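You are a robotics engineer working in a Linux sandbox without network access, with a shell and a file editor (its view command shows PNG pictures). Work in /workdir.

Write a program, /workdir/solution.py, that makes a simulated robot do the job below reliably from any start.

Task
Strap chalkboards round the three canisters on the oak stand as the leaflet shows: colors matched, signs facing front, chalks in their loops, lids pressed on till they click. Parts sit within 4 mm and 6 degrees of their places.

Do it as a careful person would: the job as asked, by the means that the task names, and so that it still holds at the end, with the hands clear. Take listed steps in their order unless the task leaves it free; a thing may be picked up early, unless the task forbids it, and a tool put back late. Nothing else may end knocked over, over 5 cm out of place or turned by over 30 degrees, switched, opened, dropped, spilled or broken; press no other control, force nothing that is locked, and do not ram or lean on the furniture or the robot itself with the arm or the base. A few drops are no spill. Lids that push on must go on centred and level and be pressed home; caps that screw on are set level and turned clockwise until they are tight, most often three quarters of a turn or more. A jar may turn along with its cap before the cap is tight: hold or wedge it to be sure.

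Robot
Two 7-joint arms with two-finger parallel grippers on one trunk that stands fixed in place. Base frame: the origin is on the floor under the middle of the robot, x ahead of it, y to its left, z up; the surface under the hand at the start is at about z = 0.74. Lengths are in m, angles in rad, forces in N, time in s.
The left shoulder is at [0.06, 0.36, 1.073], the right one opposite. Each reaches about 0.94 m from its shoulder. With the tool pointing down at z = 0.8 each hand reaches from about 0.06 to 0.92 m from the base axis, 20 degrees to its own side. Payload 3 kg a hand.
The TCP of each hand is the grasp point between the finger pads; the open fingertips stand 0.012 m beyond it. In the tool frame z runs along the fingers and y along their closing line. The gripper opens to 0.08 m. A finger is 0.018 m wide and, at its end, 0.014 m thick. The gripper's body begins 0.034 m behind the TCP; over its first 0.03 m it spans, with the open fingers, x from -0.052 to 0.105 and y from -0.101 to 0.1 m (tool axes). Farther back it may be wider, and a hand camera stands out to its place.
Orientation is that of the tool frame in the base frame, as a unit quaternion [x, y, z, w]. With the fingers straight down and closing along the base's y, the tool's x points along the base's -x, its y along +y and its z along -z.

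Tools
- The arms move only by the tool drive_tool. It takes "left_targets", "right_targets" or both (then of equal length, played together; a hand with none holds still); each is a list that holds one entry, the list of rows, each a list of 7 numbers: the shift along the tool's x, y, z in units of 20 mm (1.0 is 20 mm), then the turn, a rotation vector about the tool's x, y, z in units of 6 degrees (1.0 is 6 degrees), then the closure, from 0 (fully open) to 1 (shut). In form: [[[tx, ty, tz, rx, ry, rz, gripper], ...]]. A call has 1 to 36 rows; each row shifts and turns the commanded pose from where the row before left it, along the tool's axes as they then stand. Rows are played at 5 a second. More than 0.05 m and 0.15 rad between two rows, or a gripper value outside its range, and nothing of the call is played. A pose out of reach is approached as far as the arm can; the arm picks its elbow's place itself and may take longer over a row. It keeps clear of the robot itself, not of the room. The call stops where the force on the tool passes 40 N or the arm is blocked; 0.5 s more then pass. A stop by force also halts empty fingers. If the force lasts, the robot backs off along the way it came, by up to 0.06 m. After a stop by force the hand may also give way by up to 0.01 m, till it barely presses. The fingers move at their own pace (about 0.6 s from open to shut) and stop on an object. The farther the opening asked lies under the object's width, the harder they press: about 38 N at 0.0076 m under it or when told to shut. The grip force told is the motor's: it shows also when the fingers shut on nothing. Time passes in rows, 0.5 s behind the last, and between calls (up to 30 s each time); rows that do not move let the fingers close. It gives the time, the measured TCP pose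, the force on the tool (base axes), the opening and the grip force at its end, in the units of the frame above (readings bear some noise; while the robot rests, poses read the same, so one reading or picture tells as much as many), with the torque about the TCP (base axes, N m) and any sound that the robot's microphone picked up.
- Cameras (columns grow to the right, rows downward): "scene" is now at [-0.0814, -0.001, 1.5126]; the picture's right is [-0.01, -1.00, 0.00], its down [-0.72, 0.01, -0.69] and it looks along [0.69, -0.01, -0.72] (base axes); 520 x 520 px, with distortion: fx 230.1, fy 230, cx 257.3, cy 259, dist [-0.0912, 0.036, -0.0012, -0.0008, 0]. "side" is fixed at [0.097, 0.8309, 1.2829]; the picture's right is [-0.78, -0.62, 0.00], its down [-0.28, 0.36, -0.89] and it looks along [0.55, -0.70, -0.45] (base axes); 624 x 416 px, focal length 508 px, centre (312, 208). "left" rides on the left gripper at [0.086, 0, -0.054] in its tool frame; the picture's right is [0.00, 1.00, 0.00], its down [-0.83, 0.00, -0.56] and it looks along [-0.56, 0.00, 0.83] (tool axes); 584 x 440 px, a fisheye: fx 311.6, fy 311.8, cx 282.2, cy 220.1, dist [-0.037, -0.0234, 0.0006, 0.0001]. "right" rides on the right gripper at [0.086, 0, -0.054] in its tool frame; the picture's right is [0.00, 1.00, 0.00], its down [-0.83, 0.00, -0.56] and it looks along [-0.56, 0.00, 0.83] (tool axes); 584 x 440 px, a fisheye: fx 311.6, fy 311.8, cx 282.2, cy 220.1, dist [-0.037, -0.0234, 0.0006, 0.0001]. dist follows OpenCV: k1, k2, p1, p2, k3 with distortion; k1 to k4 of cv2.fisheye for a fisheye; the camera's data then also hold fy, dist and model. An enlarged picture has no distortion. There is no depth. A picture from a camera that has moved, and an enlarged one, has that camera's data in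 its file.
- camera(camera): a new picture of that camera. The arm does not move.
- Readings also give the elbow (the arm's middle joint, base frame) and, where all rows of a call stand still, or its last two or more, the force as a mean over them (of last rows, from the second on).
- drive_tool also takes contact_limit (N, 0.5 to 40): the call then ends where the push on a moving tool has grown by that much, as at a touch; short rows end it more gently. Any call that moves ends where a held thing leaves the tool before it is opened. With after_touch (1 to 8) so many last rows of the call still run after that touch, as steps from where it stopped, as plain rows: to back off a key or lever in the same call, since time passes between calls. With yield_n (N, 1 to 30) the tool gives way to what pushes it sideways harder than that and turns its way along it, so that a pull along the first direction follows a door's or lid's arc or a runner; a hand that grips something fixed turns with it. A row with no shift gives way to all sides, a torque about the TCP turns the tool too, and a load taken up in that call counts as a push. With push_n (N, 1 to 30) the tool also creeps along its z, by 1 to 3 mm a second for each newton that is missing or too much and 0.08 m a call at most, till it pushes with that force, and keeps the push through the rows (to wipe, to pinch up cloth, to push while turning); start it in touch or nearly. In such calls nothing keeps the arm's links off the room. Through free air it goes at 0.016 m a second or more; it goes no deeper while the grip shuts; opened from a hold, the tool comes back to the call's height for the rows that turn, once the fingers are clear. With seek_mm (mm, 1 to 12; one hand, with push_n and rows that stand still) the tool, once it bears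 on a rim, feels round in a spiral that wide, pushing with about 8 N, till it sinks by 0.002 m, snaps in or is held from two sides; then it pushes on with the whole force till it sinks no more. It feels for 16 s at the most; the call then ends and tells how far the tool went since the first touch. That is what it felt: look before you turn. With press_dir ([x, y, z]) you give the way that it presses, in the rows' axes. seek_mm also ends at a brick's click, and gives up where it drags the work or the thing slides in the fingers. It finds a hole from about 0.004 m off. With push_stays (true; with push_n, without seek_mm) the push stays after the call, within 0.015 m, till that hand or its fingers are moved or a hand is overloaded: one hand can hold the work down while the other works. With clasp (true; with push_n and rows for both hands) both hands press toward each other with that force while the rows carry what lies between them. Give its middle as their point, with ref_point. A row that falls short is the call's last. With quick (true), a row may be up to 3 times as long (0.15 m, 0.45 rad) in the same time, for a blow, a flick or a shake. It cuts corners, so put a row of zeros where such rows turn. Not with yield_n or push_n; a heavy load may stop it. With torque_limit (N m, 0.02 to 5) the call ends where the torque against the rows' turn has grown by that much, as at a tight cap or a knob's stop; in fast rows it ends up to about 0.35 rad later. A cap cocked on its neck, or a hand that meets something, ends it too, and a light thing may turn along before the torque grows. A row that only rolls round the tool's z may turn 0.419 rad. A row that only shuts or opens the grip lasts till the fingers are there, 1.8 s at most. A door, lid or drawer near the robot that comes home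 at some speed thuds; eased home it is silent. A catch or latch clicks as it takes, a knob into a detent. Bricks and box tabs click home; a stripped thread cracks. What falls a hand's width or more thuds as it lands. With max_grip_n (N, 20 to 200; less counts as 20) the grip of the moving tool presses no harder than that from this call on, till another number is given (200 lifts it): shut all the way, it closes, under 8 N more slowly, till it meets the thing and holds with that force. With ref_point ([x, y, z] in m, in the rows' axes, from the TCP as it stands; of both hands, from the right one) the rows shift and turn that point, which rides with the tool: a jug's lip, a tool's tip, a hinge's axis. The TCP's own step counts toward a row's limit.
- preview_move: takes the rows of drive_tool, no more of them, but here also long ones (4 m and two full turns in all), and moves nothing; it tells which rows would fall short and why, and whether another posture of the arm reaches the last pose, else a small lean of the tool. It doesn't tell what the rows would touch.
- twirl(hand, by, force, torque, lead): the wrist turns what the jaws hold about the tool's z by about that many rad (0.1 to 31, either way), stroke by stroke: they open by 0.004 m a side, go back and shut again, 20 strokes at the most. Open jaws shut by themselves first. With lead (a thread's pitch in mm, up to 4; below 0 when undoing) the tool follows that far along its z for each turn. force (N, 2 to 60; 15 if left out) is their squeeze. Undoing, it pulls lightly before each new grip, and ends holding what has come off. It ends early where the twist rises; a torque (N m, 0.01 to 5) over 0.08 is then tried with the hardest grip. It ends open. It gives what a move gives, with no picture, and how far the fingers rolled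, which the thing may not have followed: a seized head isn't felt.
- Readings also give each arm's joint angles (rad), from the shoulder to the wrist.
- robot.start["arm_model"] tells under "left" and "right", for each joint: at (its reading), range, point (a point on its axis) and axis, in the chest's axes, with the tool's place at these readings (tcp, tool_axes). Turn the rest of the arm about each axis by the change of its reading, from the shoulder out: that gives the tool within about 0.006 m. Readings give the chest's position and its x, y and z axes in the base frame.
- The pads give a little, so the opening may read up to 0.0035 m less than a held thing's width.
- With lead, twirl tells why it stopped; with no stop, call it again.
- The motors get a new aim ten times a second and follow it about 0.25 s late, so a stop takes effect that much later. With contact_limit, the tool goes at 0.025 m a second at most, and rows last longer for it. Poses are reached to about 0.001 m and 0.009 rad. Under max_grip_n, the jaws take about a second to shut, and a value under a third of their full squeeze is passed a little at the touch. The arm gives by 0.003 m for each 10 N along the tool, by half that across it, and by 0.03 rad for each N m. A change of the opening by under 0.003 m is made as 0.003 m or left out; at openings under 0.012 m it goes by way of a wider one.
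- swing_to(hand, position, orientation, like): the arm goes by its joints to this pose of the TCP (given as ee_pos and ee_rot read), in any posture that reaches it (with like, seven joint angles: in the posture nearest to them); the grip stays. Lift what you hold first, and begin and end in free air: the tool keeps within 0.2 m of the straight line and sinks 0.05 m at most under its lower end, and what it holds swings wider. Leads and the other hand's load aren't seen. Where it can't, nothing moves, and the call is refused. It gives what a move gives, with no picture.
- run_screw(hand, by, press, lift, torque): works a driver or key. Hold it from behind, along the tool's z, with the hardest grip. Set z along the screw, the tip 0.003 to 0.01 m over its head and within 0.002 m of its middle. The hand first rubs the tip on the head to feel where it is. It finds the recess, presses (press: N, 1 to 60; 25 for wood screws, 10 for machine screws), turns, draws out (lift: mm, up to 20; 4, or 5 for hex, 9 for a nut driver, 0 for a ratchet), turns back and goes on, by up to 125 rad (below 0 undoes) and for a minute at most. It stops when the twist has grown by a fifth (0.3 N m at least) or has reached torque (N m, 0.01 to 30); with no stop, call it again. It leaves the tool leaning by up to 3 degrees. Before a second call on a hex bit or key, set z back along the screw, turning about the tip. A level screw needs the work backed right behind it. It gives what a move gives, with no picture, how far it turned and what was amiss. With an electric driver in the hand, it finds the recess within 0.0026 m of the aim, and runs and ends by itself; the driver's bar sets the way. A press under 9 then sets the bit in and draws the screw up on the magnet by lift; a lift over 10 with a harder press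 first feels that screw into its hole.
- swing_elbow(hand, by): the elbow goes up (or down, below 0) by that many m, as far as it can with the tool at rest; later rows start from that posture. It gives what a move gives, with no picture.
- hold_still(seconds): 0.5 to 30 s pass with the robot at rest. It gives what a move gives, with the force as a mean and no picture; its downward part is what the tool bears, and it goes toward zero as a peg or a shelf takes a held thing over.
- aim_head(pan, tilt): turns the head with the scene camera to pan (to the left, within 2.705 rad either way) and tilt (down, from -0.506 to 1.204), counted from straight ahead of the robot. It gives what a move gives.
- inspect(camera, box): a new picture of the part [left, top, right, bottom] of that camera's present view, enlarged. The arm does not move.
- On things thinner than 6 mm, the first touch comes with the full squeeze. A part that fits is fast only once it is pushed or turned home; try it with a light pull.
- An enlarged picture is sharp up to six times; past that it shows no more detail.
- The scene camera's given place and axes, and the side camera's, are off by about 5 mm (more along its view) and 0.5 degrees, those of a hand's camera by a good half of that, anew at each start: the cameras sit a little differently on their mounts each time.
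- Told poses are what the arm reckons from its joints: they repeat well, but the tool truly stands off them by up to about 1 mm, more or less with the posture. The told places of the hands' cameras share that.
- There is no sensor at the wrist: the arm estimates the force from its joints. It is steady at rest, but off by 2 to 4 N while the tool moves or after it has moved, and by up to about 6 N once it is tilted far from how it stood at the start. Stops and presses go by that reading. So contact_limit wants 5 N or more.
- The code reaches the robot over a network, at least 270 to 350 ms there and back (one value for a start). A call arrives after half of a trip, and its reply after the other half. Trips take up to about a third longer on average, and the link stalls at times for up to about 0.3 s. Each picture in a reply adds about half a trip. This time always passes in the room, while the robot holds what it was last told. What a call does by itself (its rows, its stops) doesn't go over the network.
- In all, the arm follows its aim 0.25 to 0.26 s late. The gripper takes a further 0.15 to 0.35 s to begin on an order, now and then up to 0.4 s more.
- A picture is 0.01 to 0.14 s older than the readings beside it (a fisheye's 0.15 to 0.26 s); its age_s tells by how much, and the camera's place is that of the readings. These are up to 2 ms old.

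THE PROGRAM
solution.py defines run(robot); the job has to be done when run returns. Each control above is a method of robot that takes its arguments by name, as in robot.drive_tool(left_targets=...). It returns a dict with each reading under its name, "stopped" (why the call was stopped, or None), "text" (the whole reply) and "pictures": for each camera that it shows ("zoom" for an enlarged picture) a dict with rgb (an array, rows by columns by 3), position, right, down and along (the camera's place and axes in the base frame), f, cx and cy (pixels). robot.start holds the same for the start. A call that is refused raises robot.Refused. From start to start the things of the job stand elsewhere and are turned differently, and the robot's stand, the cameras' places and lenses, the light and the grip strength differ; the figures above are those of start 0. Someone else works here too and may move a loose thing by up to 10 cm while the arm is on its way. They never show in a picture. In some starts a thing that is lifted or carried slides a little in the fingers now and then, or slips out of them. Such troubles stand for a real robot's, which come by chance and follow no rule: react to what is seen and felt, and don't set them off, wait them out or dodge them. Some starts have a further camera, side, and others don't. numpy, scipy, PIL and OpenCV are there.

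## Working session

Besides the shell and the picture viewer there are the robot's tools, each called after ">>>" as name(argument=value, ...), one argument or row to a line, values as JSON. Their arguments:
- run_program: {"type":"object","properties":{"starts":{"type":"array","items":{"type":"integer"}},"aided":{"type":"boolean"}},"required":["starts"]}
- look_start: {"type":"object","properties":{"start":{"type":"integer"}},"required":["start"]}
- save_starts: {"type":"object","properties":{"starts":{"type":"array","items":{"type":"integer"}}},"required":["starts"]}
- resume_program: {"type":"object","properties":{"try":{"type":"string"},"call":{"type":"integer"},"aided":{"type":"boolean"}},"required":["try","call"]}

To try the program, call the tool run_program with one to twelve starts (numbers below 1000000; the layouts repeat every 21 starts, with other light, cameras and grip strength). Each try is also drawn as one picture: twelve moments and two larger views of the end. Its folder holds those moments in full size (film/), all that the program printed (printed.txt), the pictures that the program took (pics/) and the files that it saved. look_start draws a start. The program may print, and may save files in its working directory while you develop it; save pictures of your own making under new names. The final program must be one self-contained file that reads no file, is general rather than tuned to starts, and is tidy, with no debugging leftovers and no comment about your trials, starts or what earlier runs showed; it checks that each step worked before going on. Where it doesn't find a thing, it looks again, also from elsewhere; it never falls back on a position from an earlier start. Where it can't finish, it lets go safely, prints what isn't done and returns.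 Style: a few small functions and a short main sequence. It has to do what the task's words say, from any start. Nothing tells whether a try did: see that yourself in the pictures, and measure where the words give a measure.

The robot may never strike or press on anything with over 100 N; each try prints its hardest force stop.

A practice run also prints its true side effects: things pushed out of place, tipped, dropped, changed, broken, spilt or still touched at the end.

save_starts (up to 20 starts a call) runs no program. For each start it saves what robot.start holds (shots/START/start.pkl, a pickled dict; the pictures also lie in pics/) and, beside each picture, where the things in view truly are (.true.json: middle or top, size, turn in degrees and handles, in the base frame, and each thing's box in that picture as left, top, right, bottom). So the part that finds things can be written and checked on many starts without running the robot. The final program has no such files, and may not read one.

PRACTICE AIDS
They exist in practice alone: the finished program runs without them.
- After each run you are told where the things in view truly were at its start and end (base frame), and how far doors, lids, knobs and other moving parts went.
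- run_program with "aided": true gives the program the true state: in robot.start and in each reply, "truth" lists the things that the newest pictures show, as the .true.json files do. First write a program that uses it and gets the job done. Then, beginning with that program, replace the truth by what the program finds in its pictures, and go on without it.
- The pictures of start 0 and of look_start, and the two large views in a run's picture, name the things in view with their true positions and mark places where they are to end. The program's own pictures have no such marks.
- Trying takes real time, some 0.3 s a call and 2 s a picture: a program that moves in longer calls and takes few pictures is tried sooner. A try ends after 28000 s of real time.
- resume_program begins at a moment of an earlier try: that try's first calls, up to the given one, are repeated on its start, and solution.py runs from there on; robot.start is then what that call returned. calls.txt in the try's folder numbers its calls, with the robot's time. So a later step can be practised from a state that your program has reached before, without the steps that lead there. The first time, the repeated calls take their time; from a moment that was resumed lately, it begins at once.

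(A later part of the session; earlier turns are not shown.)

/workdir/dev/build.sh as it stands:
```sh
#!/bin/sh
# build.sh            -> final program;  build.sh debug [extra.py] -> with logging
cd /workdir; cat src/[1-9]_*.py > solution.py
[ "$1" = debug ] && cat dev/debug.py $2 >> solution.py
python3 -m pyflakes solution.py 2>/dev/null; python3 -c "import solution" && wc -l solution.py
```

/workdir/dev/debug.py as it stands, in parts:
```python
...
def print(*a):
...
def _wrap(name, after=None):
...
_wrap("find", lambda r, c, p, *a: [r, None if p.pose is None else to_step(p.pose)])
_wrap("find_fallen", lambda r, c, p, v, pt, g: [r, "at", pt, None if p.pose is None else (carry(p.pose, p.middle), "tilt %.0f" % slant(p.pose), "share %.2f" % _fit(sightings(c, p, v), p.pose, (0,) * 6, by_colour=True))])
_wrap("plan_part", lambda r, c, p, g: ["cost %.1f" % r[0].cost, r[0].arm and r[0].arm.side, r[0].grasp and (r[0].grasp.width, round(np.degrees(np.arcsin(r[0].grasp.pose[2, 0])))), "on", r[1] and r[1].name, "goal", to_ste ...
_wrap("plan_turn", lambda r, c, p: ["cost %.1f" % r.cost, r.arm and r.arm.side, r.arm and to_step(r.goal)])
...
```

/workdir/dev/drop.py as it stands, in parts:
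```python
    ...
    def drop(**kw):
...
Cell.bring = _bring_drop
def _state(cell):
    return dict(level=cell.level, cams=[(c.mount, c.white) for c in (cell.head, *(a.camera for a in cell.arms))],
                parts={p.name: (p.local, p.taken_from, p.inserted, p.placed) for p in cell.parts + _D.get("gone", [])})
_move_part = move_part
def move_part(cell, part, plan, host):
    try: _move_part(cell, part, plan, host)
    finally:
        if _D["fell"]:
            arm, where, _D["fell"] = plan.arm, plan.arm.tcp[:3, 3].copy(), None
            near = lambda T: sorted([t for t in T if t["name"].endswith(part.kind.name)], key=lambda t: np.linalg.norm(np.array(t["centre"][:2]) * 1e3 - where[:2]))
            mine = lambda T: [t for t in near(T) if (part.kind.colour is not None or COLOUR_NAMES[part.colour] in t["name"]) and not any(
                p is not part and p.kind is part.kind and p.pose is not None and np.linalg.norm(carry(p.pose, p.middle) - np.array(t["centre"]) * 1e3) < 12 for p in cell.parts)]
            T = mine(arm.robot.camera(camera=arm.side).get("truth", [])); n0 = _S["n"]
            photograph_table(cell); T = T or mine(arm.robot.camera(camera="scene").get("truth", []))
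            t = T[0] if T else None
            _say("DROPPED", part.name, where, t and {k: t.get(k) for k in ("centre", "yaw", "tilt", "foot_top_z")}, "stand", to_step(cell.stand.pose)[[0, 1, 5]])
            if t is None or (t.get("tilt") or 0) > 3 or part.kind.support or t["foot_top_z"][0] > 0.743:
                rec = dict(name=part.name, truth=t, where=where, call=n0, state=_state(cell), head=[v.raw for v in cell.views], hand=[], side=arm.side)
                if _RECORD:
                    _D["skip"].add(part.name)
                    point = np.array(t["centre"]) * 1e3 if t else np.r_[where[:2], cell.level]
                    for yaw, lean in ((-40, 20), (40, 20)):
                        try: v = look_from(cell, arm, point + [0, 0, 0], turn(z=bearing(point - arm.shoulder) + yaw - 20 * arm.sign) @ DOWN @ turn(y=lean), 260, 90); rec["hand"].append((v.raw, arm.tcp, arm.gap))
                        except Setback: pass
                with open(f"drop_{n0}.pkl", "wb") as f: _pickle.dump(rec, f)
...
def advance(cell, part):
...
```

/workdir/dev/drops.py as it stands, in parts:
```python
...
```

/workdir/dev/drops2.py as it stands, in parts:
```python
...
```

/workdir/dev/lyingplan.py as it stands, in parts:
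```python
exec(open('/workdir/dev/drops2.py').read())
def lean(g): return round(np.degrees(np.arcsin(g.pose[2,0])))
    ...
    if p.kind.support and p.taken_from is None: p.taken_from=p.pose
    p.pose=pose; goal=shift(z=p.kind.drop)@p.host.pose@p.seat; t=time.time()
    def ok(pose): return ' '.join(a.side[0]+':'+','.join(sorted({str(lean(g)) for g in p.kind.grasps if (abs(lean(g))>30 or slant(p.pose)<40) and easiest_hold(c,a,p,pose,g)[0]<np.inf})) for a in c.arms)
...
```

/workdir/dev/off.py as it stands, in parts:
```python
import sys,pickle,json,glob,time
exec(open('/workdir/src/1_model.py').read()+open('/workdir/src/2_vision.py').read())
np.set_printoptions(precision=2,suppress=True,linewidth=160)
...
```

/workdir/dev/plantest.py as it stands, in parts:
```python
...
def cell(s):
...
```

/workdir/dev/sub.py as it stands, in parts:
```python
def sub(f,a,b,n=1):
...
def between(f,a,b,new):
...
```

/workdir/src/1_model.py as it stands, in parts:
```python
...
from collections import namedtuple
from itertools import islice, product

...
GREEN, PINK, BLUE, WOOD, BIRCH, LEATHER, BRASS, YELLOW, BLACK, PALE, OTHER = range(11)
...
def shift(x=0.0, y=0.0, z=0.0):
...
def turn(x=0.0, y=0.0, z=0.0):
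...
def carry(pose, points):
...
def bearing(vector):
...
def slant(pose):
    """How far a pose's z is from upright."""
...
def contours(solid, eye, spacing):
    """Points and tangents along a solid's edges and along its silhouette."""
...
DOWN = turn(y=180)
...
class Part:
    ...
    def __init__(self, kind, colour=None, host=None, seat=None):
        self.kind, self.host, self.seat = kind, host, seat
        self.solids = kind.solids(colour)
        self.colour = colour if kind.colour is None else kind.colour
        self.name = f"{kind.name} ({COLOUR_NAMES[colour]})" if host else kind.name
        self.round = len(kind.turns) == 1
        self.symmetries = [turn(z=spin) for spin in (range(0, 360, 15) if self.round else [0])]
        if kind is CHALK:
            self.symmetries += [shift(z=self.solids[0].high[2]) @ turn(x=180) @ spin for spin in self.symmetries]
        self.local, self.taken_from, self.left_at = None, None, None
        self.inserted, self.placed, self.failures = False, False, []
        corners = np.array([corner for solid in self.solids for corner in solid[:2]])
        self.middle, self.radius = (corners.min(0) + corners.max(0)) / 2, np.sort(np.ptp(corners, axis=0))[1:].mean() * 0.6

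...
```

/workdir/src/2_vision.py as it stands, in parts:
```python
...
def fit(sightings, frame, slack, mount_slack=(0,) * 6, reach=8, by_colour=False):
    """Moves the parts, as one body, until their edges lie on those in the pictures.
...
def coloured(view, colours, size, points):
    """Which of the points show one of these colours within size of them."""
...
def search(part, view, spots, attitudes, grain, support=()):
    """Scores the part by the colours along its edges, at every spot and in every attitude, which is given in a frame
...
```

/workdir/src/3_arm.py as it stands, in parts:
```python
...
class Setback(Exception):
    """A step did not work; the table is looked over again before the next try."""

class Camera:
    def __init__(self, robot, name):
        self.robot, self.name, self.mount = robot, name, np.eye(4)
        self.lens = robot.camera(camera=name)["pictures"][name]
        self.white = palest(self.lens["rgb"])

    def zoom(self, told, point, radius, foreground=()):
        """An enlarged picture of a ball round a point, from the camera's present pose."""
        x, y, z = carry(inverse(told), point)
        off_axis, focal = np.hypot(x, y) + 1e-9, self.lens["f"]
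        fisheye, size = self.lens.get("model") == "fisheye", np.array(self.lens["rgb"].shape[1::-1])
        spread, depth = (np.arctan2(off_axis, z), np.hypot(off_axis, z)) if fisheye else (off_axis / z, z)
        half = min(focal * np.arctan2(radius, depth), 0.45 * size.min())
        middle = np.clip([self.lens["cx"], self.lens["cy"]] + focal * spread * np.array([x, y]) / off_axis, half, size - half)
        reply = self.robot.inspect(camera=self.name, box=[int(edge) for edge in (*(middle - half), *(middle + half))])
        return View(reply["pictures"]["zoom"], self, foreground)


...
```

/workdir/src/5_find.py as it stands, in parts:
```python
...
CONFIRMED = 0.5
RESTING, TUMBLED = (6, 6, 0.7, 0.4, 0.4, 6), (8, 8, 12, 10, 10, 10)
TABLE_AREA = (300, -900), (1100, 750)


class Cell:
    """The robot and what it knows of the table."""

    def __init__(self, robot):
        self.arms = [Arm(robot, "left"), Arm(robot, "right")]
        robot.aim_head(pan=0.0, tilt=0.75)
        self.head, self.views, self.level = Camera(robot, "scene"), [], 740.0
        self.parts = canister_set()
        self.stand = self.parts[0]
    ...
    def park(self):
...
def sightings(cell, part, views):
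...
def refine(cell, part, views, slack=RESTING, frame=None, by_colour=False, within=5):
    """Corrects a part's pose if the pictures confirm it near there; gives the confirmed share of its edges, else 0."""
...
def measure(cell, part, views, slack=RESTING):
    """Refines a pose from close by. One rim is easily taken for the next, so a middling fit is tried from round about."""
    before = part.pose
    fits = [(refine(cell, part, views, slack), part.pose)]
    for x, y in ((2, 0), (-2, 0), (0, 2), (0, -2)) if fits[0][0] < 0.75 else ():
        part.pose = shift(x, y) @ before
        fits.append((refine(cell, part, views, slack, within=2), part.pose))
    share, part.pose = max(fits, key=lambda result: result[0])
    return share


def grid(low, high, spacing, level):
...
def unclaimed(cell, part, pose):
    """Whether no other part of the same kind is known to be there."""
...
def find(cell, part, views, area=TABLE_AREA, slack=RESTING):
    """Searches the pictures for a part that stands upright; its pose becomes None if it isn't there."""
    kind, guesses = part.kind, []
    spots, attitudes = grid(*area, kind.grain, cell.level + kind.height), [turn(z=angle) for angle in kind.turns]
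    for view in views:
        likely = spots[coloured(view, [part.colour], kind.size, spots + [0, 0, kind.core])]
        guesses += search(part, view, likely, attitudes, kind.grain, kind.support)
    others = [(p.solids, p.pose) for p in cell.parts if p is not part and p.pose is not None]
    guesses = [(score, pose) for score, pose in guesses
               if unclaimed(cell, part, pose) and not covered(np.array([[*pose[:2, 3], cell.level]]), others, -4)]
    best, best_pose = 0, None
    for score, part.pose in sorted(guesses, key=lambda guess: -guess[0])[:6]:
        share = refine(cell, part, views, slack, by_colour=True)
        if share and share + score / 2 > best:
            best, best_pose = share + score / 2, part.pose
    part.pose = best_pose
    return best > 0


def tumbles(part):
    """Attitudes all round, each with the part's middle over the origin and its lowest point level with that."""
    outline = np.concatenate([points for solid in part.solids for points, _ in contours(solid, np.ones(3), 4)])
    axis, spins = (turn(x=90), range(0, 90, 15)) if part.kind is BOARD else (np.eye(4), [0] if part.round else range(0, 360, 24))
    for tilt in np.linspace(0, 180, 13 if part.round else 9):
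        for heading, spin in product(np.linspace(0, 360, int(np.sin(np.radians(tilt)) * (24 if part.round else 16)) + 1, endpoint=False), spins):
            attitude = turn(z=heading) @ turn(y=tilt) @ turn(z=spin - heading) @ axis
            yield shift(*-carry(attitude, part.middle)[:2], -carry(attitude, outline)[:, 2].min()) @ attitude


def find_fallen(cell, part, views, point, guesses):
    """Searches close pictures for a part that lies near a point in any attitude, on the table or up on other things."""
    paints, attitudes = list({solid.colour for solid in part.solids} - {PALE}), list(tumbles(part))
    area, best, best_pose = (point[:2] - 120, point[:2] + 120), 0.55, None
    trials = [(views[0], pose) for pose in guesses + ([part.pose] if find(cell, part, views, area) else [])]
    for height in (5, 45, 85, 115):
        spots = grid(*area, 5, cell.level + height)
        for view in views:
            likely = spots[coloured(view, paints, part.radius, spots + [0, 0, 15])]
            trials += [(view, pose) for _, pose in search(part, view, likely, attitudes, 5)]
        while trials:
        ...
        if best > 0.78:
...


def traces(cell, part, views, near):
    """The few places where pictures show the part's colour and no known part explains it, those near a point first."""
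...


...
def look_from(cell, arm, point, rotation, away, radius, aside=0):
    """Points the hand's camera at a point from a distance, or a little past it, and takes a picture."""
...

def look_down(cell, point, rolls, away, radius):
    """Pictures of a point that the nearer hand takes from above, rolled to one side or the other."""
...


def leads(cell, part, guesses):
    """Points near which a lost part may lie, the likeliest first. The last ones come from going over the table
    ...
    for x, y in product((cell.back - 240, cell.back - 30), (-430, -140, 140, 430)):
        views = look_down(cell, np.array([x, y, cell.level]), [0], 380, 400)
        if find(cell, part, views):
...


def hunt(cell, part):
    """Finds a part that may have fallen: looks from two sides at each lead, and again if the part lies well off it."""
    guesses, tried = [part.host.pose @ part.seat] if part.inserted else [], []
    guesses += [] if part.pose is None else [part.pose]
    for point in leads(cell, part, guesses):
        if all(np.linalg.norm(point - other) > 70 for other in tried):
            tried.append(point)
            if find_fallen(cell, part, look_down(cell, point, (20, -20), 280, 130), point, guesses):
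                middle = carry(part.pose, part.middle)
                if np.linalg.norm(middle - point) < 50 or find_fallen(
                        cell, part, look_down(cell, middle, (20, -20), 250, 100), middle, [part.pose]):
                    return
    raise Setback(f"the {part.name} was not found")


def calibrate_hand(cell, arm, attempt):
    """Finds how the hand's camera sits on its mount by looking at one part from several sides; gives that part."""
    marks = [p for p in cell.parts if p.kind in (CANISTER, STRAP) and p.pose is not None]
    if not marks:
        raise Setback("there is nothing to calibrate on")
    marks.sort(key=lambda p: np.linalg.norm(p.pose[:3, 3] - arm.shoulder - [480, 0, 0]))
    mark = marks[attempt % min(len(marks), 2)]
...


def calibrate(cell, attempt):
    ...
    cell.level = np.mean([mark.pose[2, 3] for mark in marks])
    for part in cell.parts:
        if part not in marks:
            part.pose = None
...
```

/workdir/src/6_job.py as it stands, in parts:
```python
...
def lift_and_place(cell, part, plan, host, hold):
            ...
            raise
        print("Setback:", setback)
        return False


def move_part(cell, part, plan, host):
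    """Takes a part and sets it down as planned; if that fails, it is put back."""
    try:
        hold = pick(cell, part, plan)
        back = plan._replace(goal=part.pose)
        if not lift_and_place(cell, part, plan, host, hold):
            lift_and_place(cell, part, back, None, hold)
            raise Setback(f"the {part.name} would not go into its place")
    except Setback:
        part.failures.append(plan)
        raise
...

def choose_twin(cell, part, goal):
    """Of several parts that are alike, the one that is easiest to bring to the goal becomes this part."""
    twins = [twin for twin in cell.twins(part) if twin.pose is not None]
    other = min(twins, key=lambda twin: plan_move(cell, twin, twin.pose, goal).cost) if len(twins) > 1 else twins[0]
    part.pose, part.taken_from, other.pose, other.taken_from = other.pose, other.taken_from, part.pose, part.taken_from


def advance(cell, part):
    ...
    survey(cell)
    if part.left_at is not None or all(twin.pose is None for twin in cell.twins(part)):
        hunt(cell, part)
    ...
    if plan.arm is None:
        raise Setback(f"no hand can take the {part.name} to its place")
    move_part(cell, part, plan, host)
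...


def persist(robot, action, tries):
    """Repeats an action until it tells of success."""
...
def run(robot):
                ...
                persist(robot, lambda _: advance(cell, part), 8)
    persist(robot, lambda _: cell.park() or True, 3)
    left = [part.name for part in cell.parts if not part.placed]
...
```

```bash
cd /workdir; export OMP_NUM_THREADS=1; cat > /tmp/e.py <<'E'
import sys; sys.path.insert(0,'/workdir/dev')
from sub import *
M,V,A,P,F,J=['src/'+n for n in ('1_model.py','2_vision.py','3_arm.py','4_plan.py','5_find.py','6_job.py')]
sub(M,"from itertools import islice, product","from itertools import groupby, islice, product")
sub(M,'''        corners = np.array([corner for solid in self.solids for corner in solid[:2]])
''','''        self.outline = np.concatenate([points for solid in self.solids for points, _ in contours(solid, np.ones(3), 4)])
        corners = np.array([corner for solid in self.solids for corner in solid[:2]])
''')
sub(A,'''class Camera:''','''class Standstill(Setback):
    """As things stand, trying again would not help."""


class Camera:''')
sub(F,'''    outline = np.concatenate([points for solid in part.solids for points, _ in contours(solid, np.ones(3), 4)])
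''','')
sub(F,"-carry(attitude, outline)","-carry(attitude, part.outline)")
between(F,"def find_fallen(","def traces(",'''def fit_freely(cell, part, views, pose):
    """Fits a part from a guess, free to move in every way; tells how well shape and colour agree then, and the pose."""
    part.pose = pose
    shape, colour = (fit(sightings(cell, part, views), shift(*carry(part.pose, part.middle)), TUMBLED, reach=16, by_colour=by_colour)
                     for by_colour in (False, True))
    return Match(np.sqrt(shape * colour) * unclaimed(cell, part, part.pose), part.pose)


def find_fallen(cell, part, views, point, guesses):
    """Searches close pictures for a part that lies near a point in any attitude, on the table or up on other things."""
    paints, attitudes = list({solid.colour for solid in part.solids} - {PALE}), list(tumbles(part))
    area = point[:2] - 120, point[:2] + 120
    upright = [part.pose] if find(cell, part, views, area) else []
    matches = [Match(0, None), *(fit_freely(cell, part, views, pose) for pose in guesses + upright)]
    for height, view in product((5, 45, 85, 115), views):
        spots = grid(*area, 5, cell.level + height)
        for _, pose in search(part, view, spots[coloured(view, paints, part.radius, spots + [0, 0, 15])], attitudes, 5):
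            share, pose = fit_freely(cell, part, [view], pose)
            if share > 0.25:
                matches.append(fit_freely(cell, part, views, pose))
        if view is views[-1] and best_of(matches).share > 0.7:
            break
    return best_of(matches)


def settled(cell, part, pose):
    """The pose raised out of the table if need be, and that of a round part spun until its y lies level."""
    pose = pose @ turn(z=bearing(pose[2, :2]) * part.round)
    return shift(z=max(cell.level - carry(pose, part.outline)[:, 2].min(), 0)) @ pose


''')
sub(F,'''class Cell:''','''Match = namedtuple("Match", "share pose")


def best_of(matches):
    return max(matches, key=lambda match: match.share)


class Cell:''')
sub(F,"(1100, 750)\n\n\nMatch","(1100, 750)\nMatch")
sub(F,"fits = [(refine(cell, part, views, slack), part.pose)]","matches = [Match(refine(cell, part, views, slack), part.pose)]")
sub(F,"if fits[0][0] < 0.75","if matches[0].share < 0.75")
sub(F,"fits.append((refine(cell, part, views, slack, within=2), part.pose))","matches.append(Match(refine(cell, part, views, slack, within=2), part.pose))")
sub(F,"share, part.pose = max(fits, key=lambda result: result[0])","share, part.pose = best_of(matches)")
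between(F,"    best, best_pose = 0, None\n    for score, part.pose","def tumbles",'''    matches = [Match(0, None)]
    for score, part.pose in sorted(guesses, key=lambda guess: -guess[0])[:6]:
        share = refine(cell, part, views, slack, by_colour=True)
        if share:
            matches.append(Match(share + score / 2, part.pose))
    part.pose = best_of(matches).pose
    return part.pose is not None


''')
between(F,"def look_down(","def leads(",'''def look_down(cell, point, tilts, away, radius):
    """Pictures of a point that the nearer hand takes from above, one for each roll and lean."""
    arm = min(cell.arms, key=lambda arm: np.linalg.norm(point - arm.shoulder))
    facing, arm.opening = turn(z=bearing(point - arm.shoulder) - 20 * arm.sign) @ DOWN, 80
    views = [look_from(cell, arm, point, facing @ turn(*tilt), away, radius) for tilt in tilts]
    cell.park()
    return views


''')
sub(F,"[0], 380, 400)","[(0, 18)], 380, 400)")
between(F,"def hunt(","def calibrate_hand",'''def hunt(cell, part):
    """Finds a part that may have fallen: looks from two sides at each lead, and from two more at what seems to be it."""
    guesses, tried = [part.host.pose @ part.seat] if part.inserted else [], []
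    guesses += [] if part.pose is None else [part.pose]
    end_over_end = shift(*part.middle) @ turn(x=180) @ shift(*-part.middle)
    for point in leads(cell, part, guesses):
        if all(np.linalg.norm(point - other) > 70 for other in tried):
            tried.append(point)
            views = look_down(cell, point, [(20, 18), (-20, 18)], 280, 130)
            share, pose = find_fallen(cell, part, views, point, guesses)
            if share > 0.3:
                views += look_down(cell, carry(pose, part.middle), [(0, 0), (0, 40)], 270, part.radius + 25)
                share, pose = best_of(fit_freely(cell, part, views, guess) for guess in (pose, pose @ end_over_end))
            if share > CONFIRMED:
                part.pose = settled(cell, part, pose)
                return
    part.pose = None
    raise Standstill(f"the {part.name} was not found")


''')
sub(J,'raise Setback(f"no hand can','raise Standstill(f"no hand can')
sub(J,"if twin.pose is not None]\n    other","if twin.pose is not None and twin.left_at is None]\n    other")
sub(J,"if part.left_at is not None or all(twin.pose is None for twin in cell.twins(part)):","if part.left_at is not None or not ready_twins(cell, part):")
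between(J,"def choose_twin","    other = min",'''def ready_twins(cell, part):
    return [twin for twin in cell.twins(part) if twin.pose is not None and twin.left_at is None]


def choose_twin(cell, part, goal):
    """Of several parts that are alike, the one that is easiest to bring to the goal becomes this part."""
    twins = ready_twins(cell, part)
''')
sub(J,'''            print("Setback:", setback)
    return False


def run''','''            print("Setback:", setback)
            if isinstance(setback, Standstill):
                break
    return False


def do_step(robot, cell, parts):
    """Goes round the parts of one step several times, since one that can't be had may be free once the others are placed."""
    for part in 3 * parts:
        if not part.placed and (part.host is None or part.host.placed):
            persist(robot, lambda _: advance(cell, part), 5)


def run''')
between(J,"        for part in cell.parts:\n            if part.host is None","    persist(robot, lambda _: cell.park",'''        for _, parts in groupby(cell.parts, key=lambda part: part.kind.name):
            do_step(robot, cell, list(parts))
''')
between('dev/debug.py','_wrap("find_fallen"','_wrap("plan_part"','''_wrap("find_fallen", lambda r, c, p, v, pt, g: ["%.2f" % r.share, "at", pt, None if r.pose is None else (carry(r.pose, p.middle), "tilt %.0f" % slant(r.pose))])
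def _state(cell):
    return dict(level=cell.level, cams=[(c.mount, c.white) for c in (cell.head, *(a.camera for a in cell.arms))],
                parts={p.name: (p.local, p.taken_from, p.inserted, p.placed) for p in cell.parts})
def _hunted(r, c, p):
    _pickle.dump(dict(name=p.name, state=_state(c), head=[], hand=[], side="left"), open(f"hunt_{_S['n']}.pkl", "wb"))
    return [carry(p.pose, p.middle), "tilt %.0f az %.0f" % (slant(p.pose), bearing(p.pose[:2, 2]))]
_wrap("hunt", _hunted)
''')
between('dev/drop.py',"def _state(cell)","_move_part = move_part","")
between('dev/drop.py',"            if t is None or (t.get",None,"")
E
python3 /tmp/e.py && dev/build.sh && sed -i 's/^    p.pose=pose; goal/    p.pose=pose=settled(c,p,pose); goal/' dev/lyingplan.py && python3 dev/lyingplan.py chalk | cut -c1-250; tail -20 dev/drop.py | head -5
```

```text
1305 solution.py
018_start24/drop_719.pkl chalk (blue) [ 772. -335.  745.] tilt 91 az -128 | start l: r:62,70 | goal l:-34,-42,-50,-58,-66,34,42,62,70 r:-34,-42,-50,-58,-66,34,42,62,70 | PLAN 13.8 ('right', 62, 'strap (blue)')  10s
018_start25/drop_605.pkl chalk (pink) [ 596. -230.  745.] tilt 90 az -134 | start l: r: | goal l:-34,-42,-58,-66,34,42,62 r:-34,-42,-50,-58,-66,34,42,62,70 | PLAN inf None  11s
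018_start35/drop_520.pkl chalk (blue) [ 730. -207.  765.] tilt 90 az 23 | start l: r:-42,-50,-58,-66,62,70 | goal l:-50,-58,-66,42,62 r:-34,-42,-50,-58,-66,34,42,62,70 | PLAN 8.5 ('right', -42, 'strap (blue)')  6s
/015_start1/drop_655.pkl chalk (pink) [ 700. -189.  745.] tilt 91 az -55 | start l: r:-50,-58,-66,62 | goal l:-34,-42,-50,-58,-66,34,42,62,70 r:-34,-42,-50,-58,-66,34,42,62,70 | PLAN 11.8 ('right', -50, 'strap (pink)')  10s
/015_start1/drop_682.pkl chalk (blue) [ 700. -189.  746.] tilt 93 az -55 | start l: r:-50,-58,-66 | goal l:-34,-42,-50,-58,-66,34,42,62,70 r:-34,-42,-50,-58,-66,34,42,62,70 | PLAN 11.6 ('right', -50, 'strap (blue)')  11s
015_start14/drop_401.pkl chalk (blue) [ 663. -345.  757.] tilt 113 az 162 | start l: r:-58,-66 | goal l: r:-34,-42,-50,-58,-66,34,42,62,70 | PLAN 12.7 ('right', -58, 'strap (blue)')  9s
015_start16/drop_507.pkl chalk (blue) [ 772. -299.  746.] tilt 92 az -126 | start l: r:70 | goal l: r:-34,-42,-50,-58,-66,34,42,62,70 | PLAN 16.0 ('right', 70, 'strap (blue)')  7s
015_start17/drop_468.pkl chalk (pink) [ 669. -240.  747.] tilt 93 az 51 | start l: r: | goal l:-34,-42,-58,-66,34,42,62,70 r:-34,-42,-58,-66,34,42,62,70 | PLAN inf None  10s
015_start18/drop_350.pkl chalk (green) [675.  -6. 746.] tilt 92 az 77 | start l: r: | goal l:-34,-42,-58,34,42,62,70 r:-34,-42,-58,34,42,62,70 | PLAN inf None  13s
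015_start18/drop_378.pkl chalk (pink) [ 626. -140.  748.] tilt 88 az 65 | start l: r: | goal l:-34,-42,-50,-58,-66,34,42,62,70 r:-34,-42,-50,-58,-66,34,42,62,70 | PLAN inf None  13s
/015_start2/drop_344.pkl chalk (blue) [ 648. -458.  759.] tilt 120 az -44 | start l: r:-42,-50,-58,-66,42,62,70 | goal l: r:-34,-42,-50,-58,-66,34,42,62,70 | PLAN 8.1 ('right', -42, 'strap (blue)')  5s
/015_start4/drop_525.pkl chalk (blue) [ 614. -235.  745.] tilt 90 az -2 | start l: r:-66 | goal l: r:-34,-42,-50,-58,-66,34,42,62,70 | PLAN 14.7 ('right', -66, 'strap (blue)')  13s
    if part.name not in _D["done"] and _D["rng"].random() < _CHANCE.get(part.kind.name, 0):
        _D.update(arm=arm, gap=arm.gap, fell=(part, arm))
    _D["done"].add(part.name)
    try: _bring(cell, arm, goal, part, hold)
    finally:
```

```bash
cd /workdir
cat dev/drop.py | tail -14; dev/build.sh debug
```

```text
Cell.bring = _bring_drop
_move_part = move_part
def move_part(cell, part, plan, host):
    try: _move_part(cell, part, plan, host)
    finally:
        if _D["fell"]:
            arm, where, _D["fell"] = plan.arm, plan.arm.tcp[:3, 3].copy(), None
            near = lambda T: sorted([t for t in T if t["name"].endswith(part.kind.name)], key=lambda t: np.linalg.norm(np.array(t["centre"][:2]) * 1e3 - where[:2]))
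            mine = lambda T: [t for t in near(T) if (part.kind.colour is not None or COLOUR_NAMES[part.colour] in t["name"]) and not any(
                p is not part and p.kind is part.kind and p.pose is not None and np.linalg.norm(carry(p.pose, p.middle) - np.array(t["centre"]) * 1e3) < 12 for p in cell.parts)]
            T = mine(arm.robot.camera(camera=arm.side).get("truth", [])); n0 = _S["n"]
            photograph_table(cell); T = T or mine(arm.robot.camera(camera="scene").get("truth", []))
            t = T[0] if T else None
            _say("DROPPED", part.name, where, t and {k: t.get(k) for k in ("centre", "yaw", "tilt", "foot_top_z")}, "stand", to_step(cell.stand.pose)[[0, 1, 5]])
1384 solution.py
```

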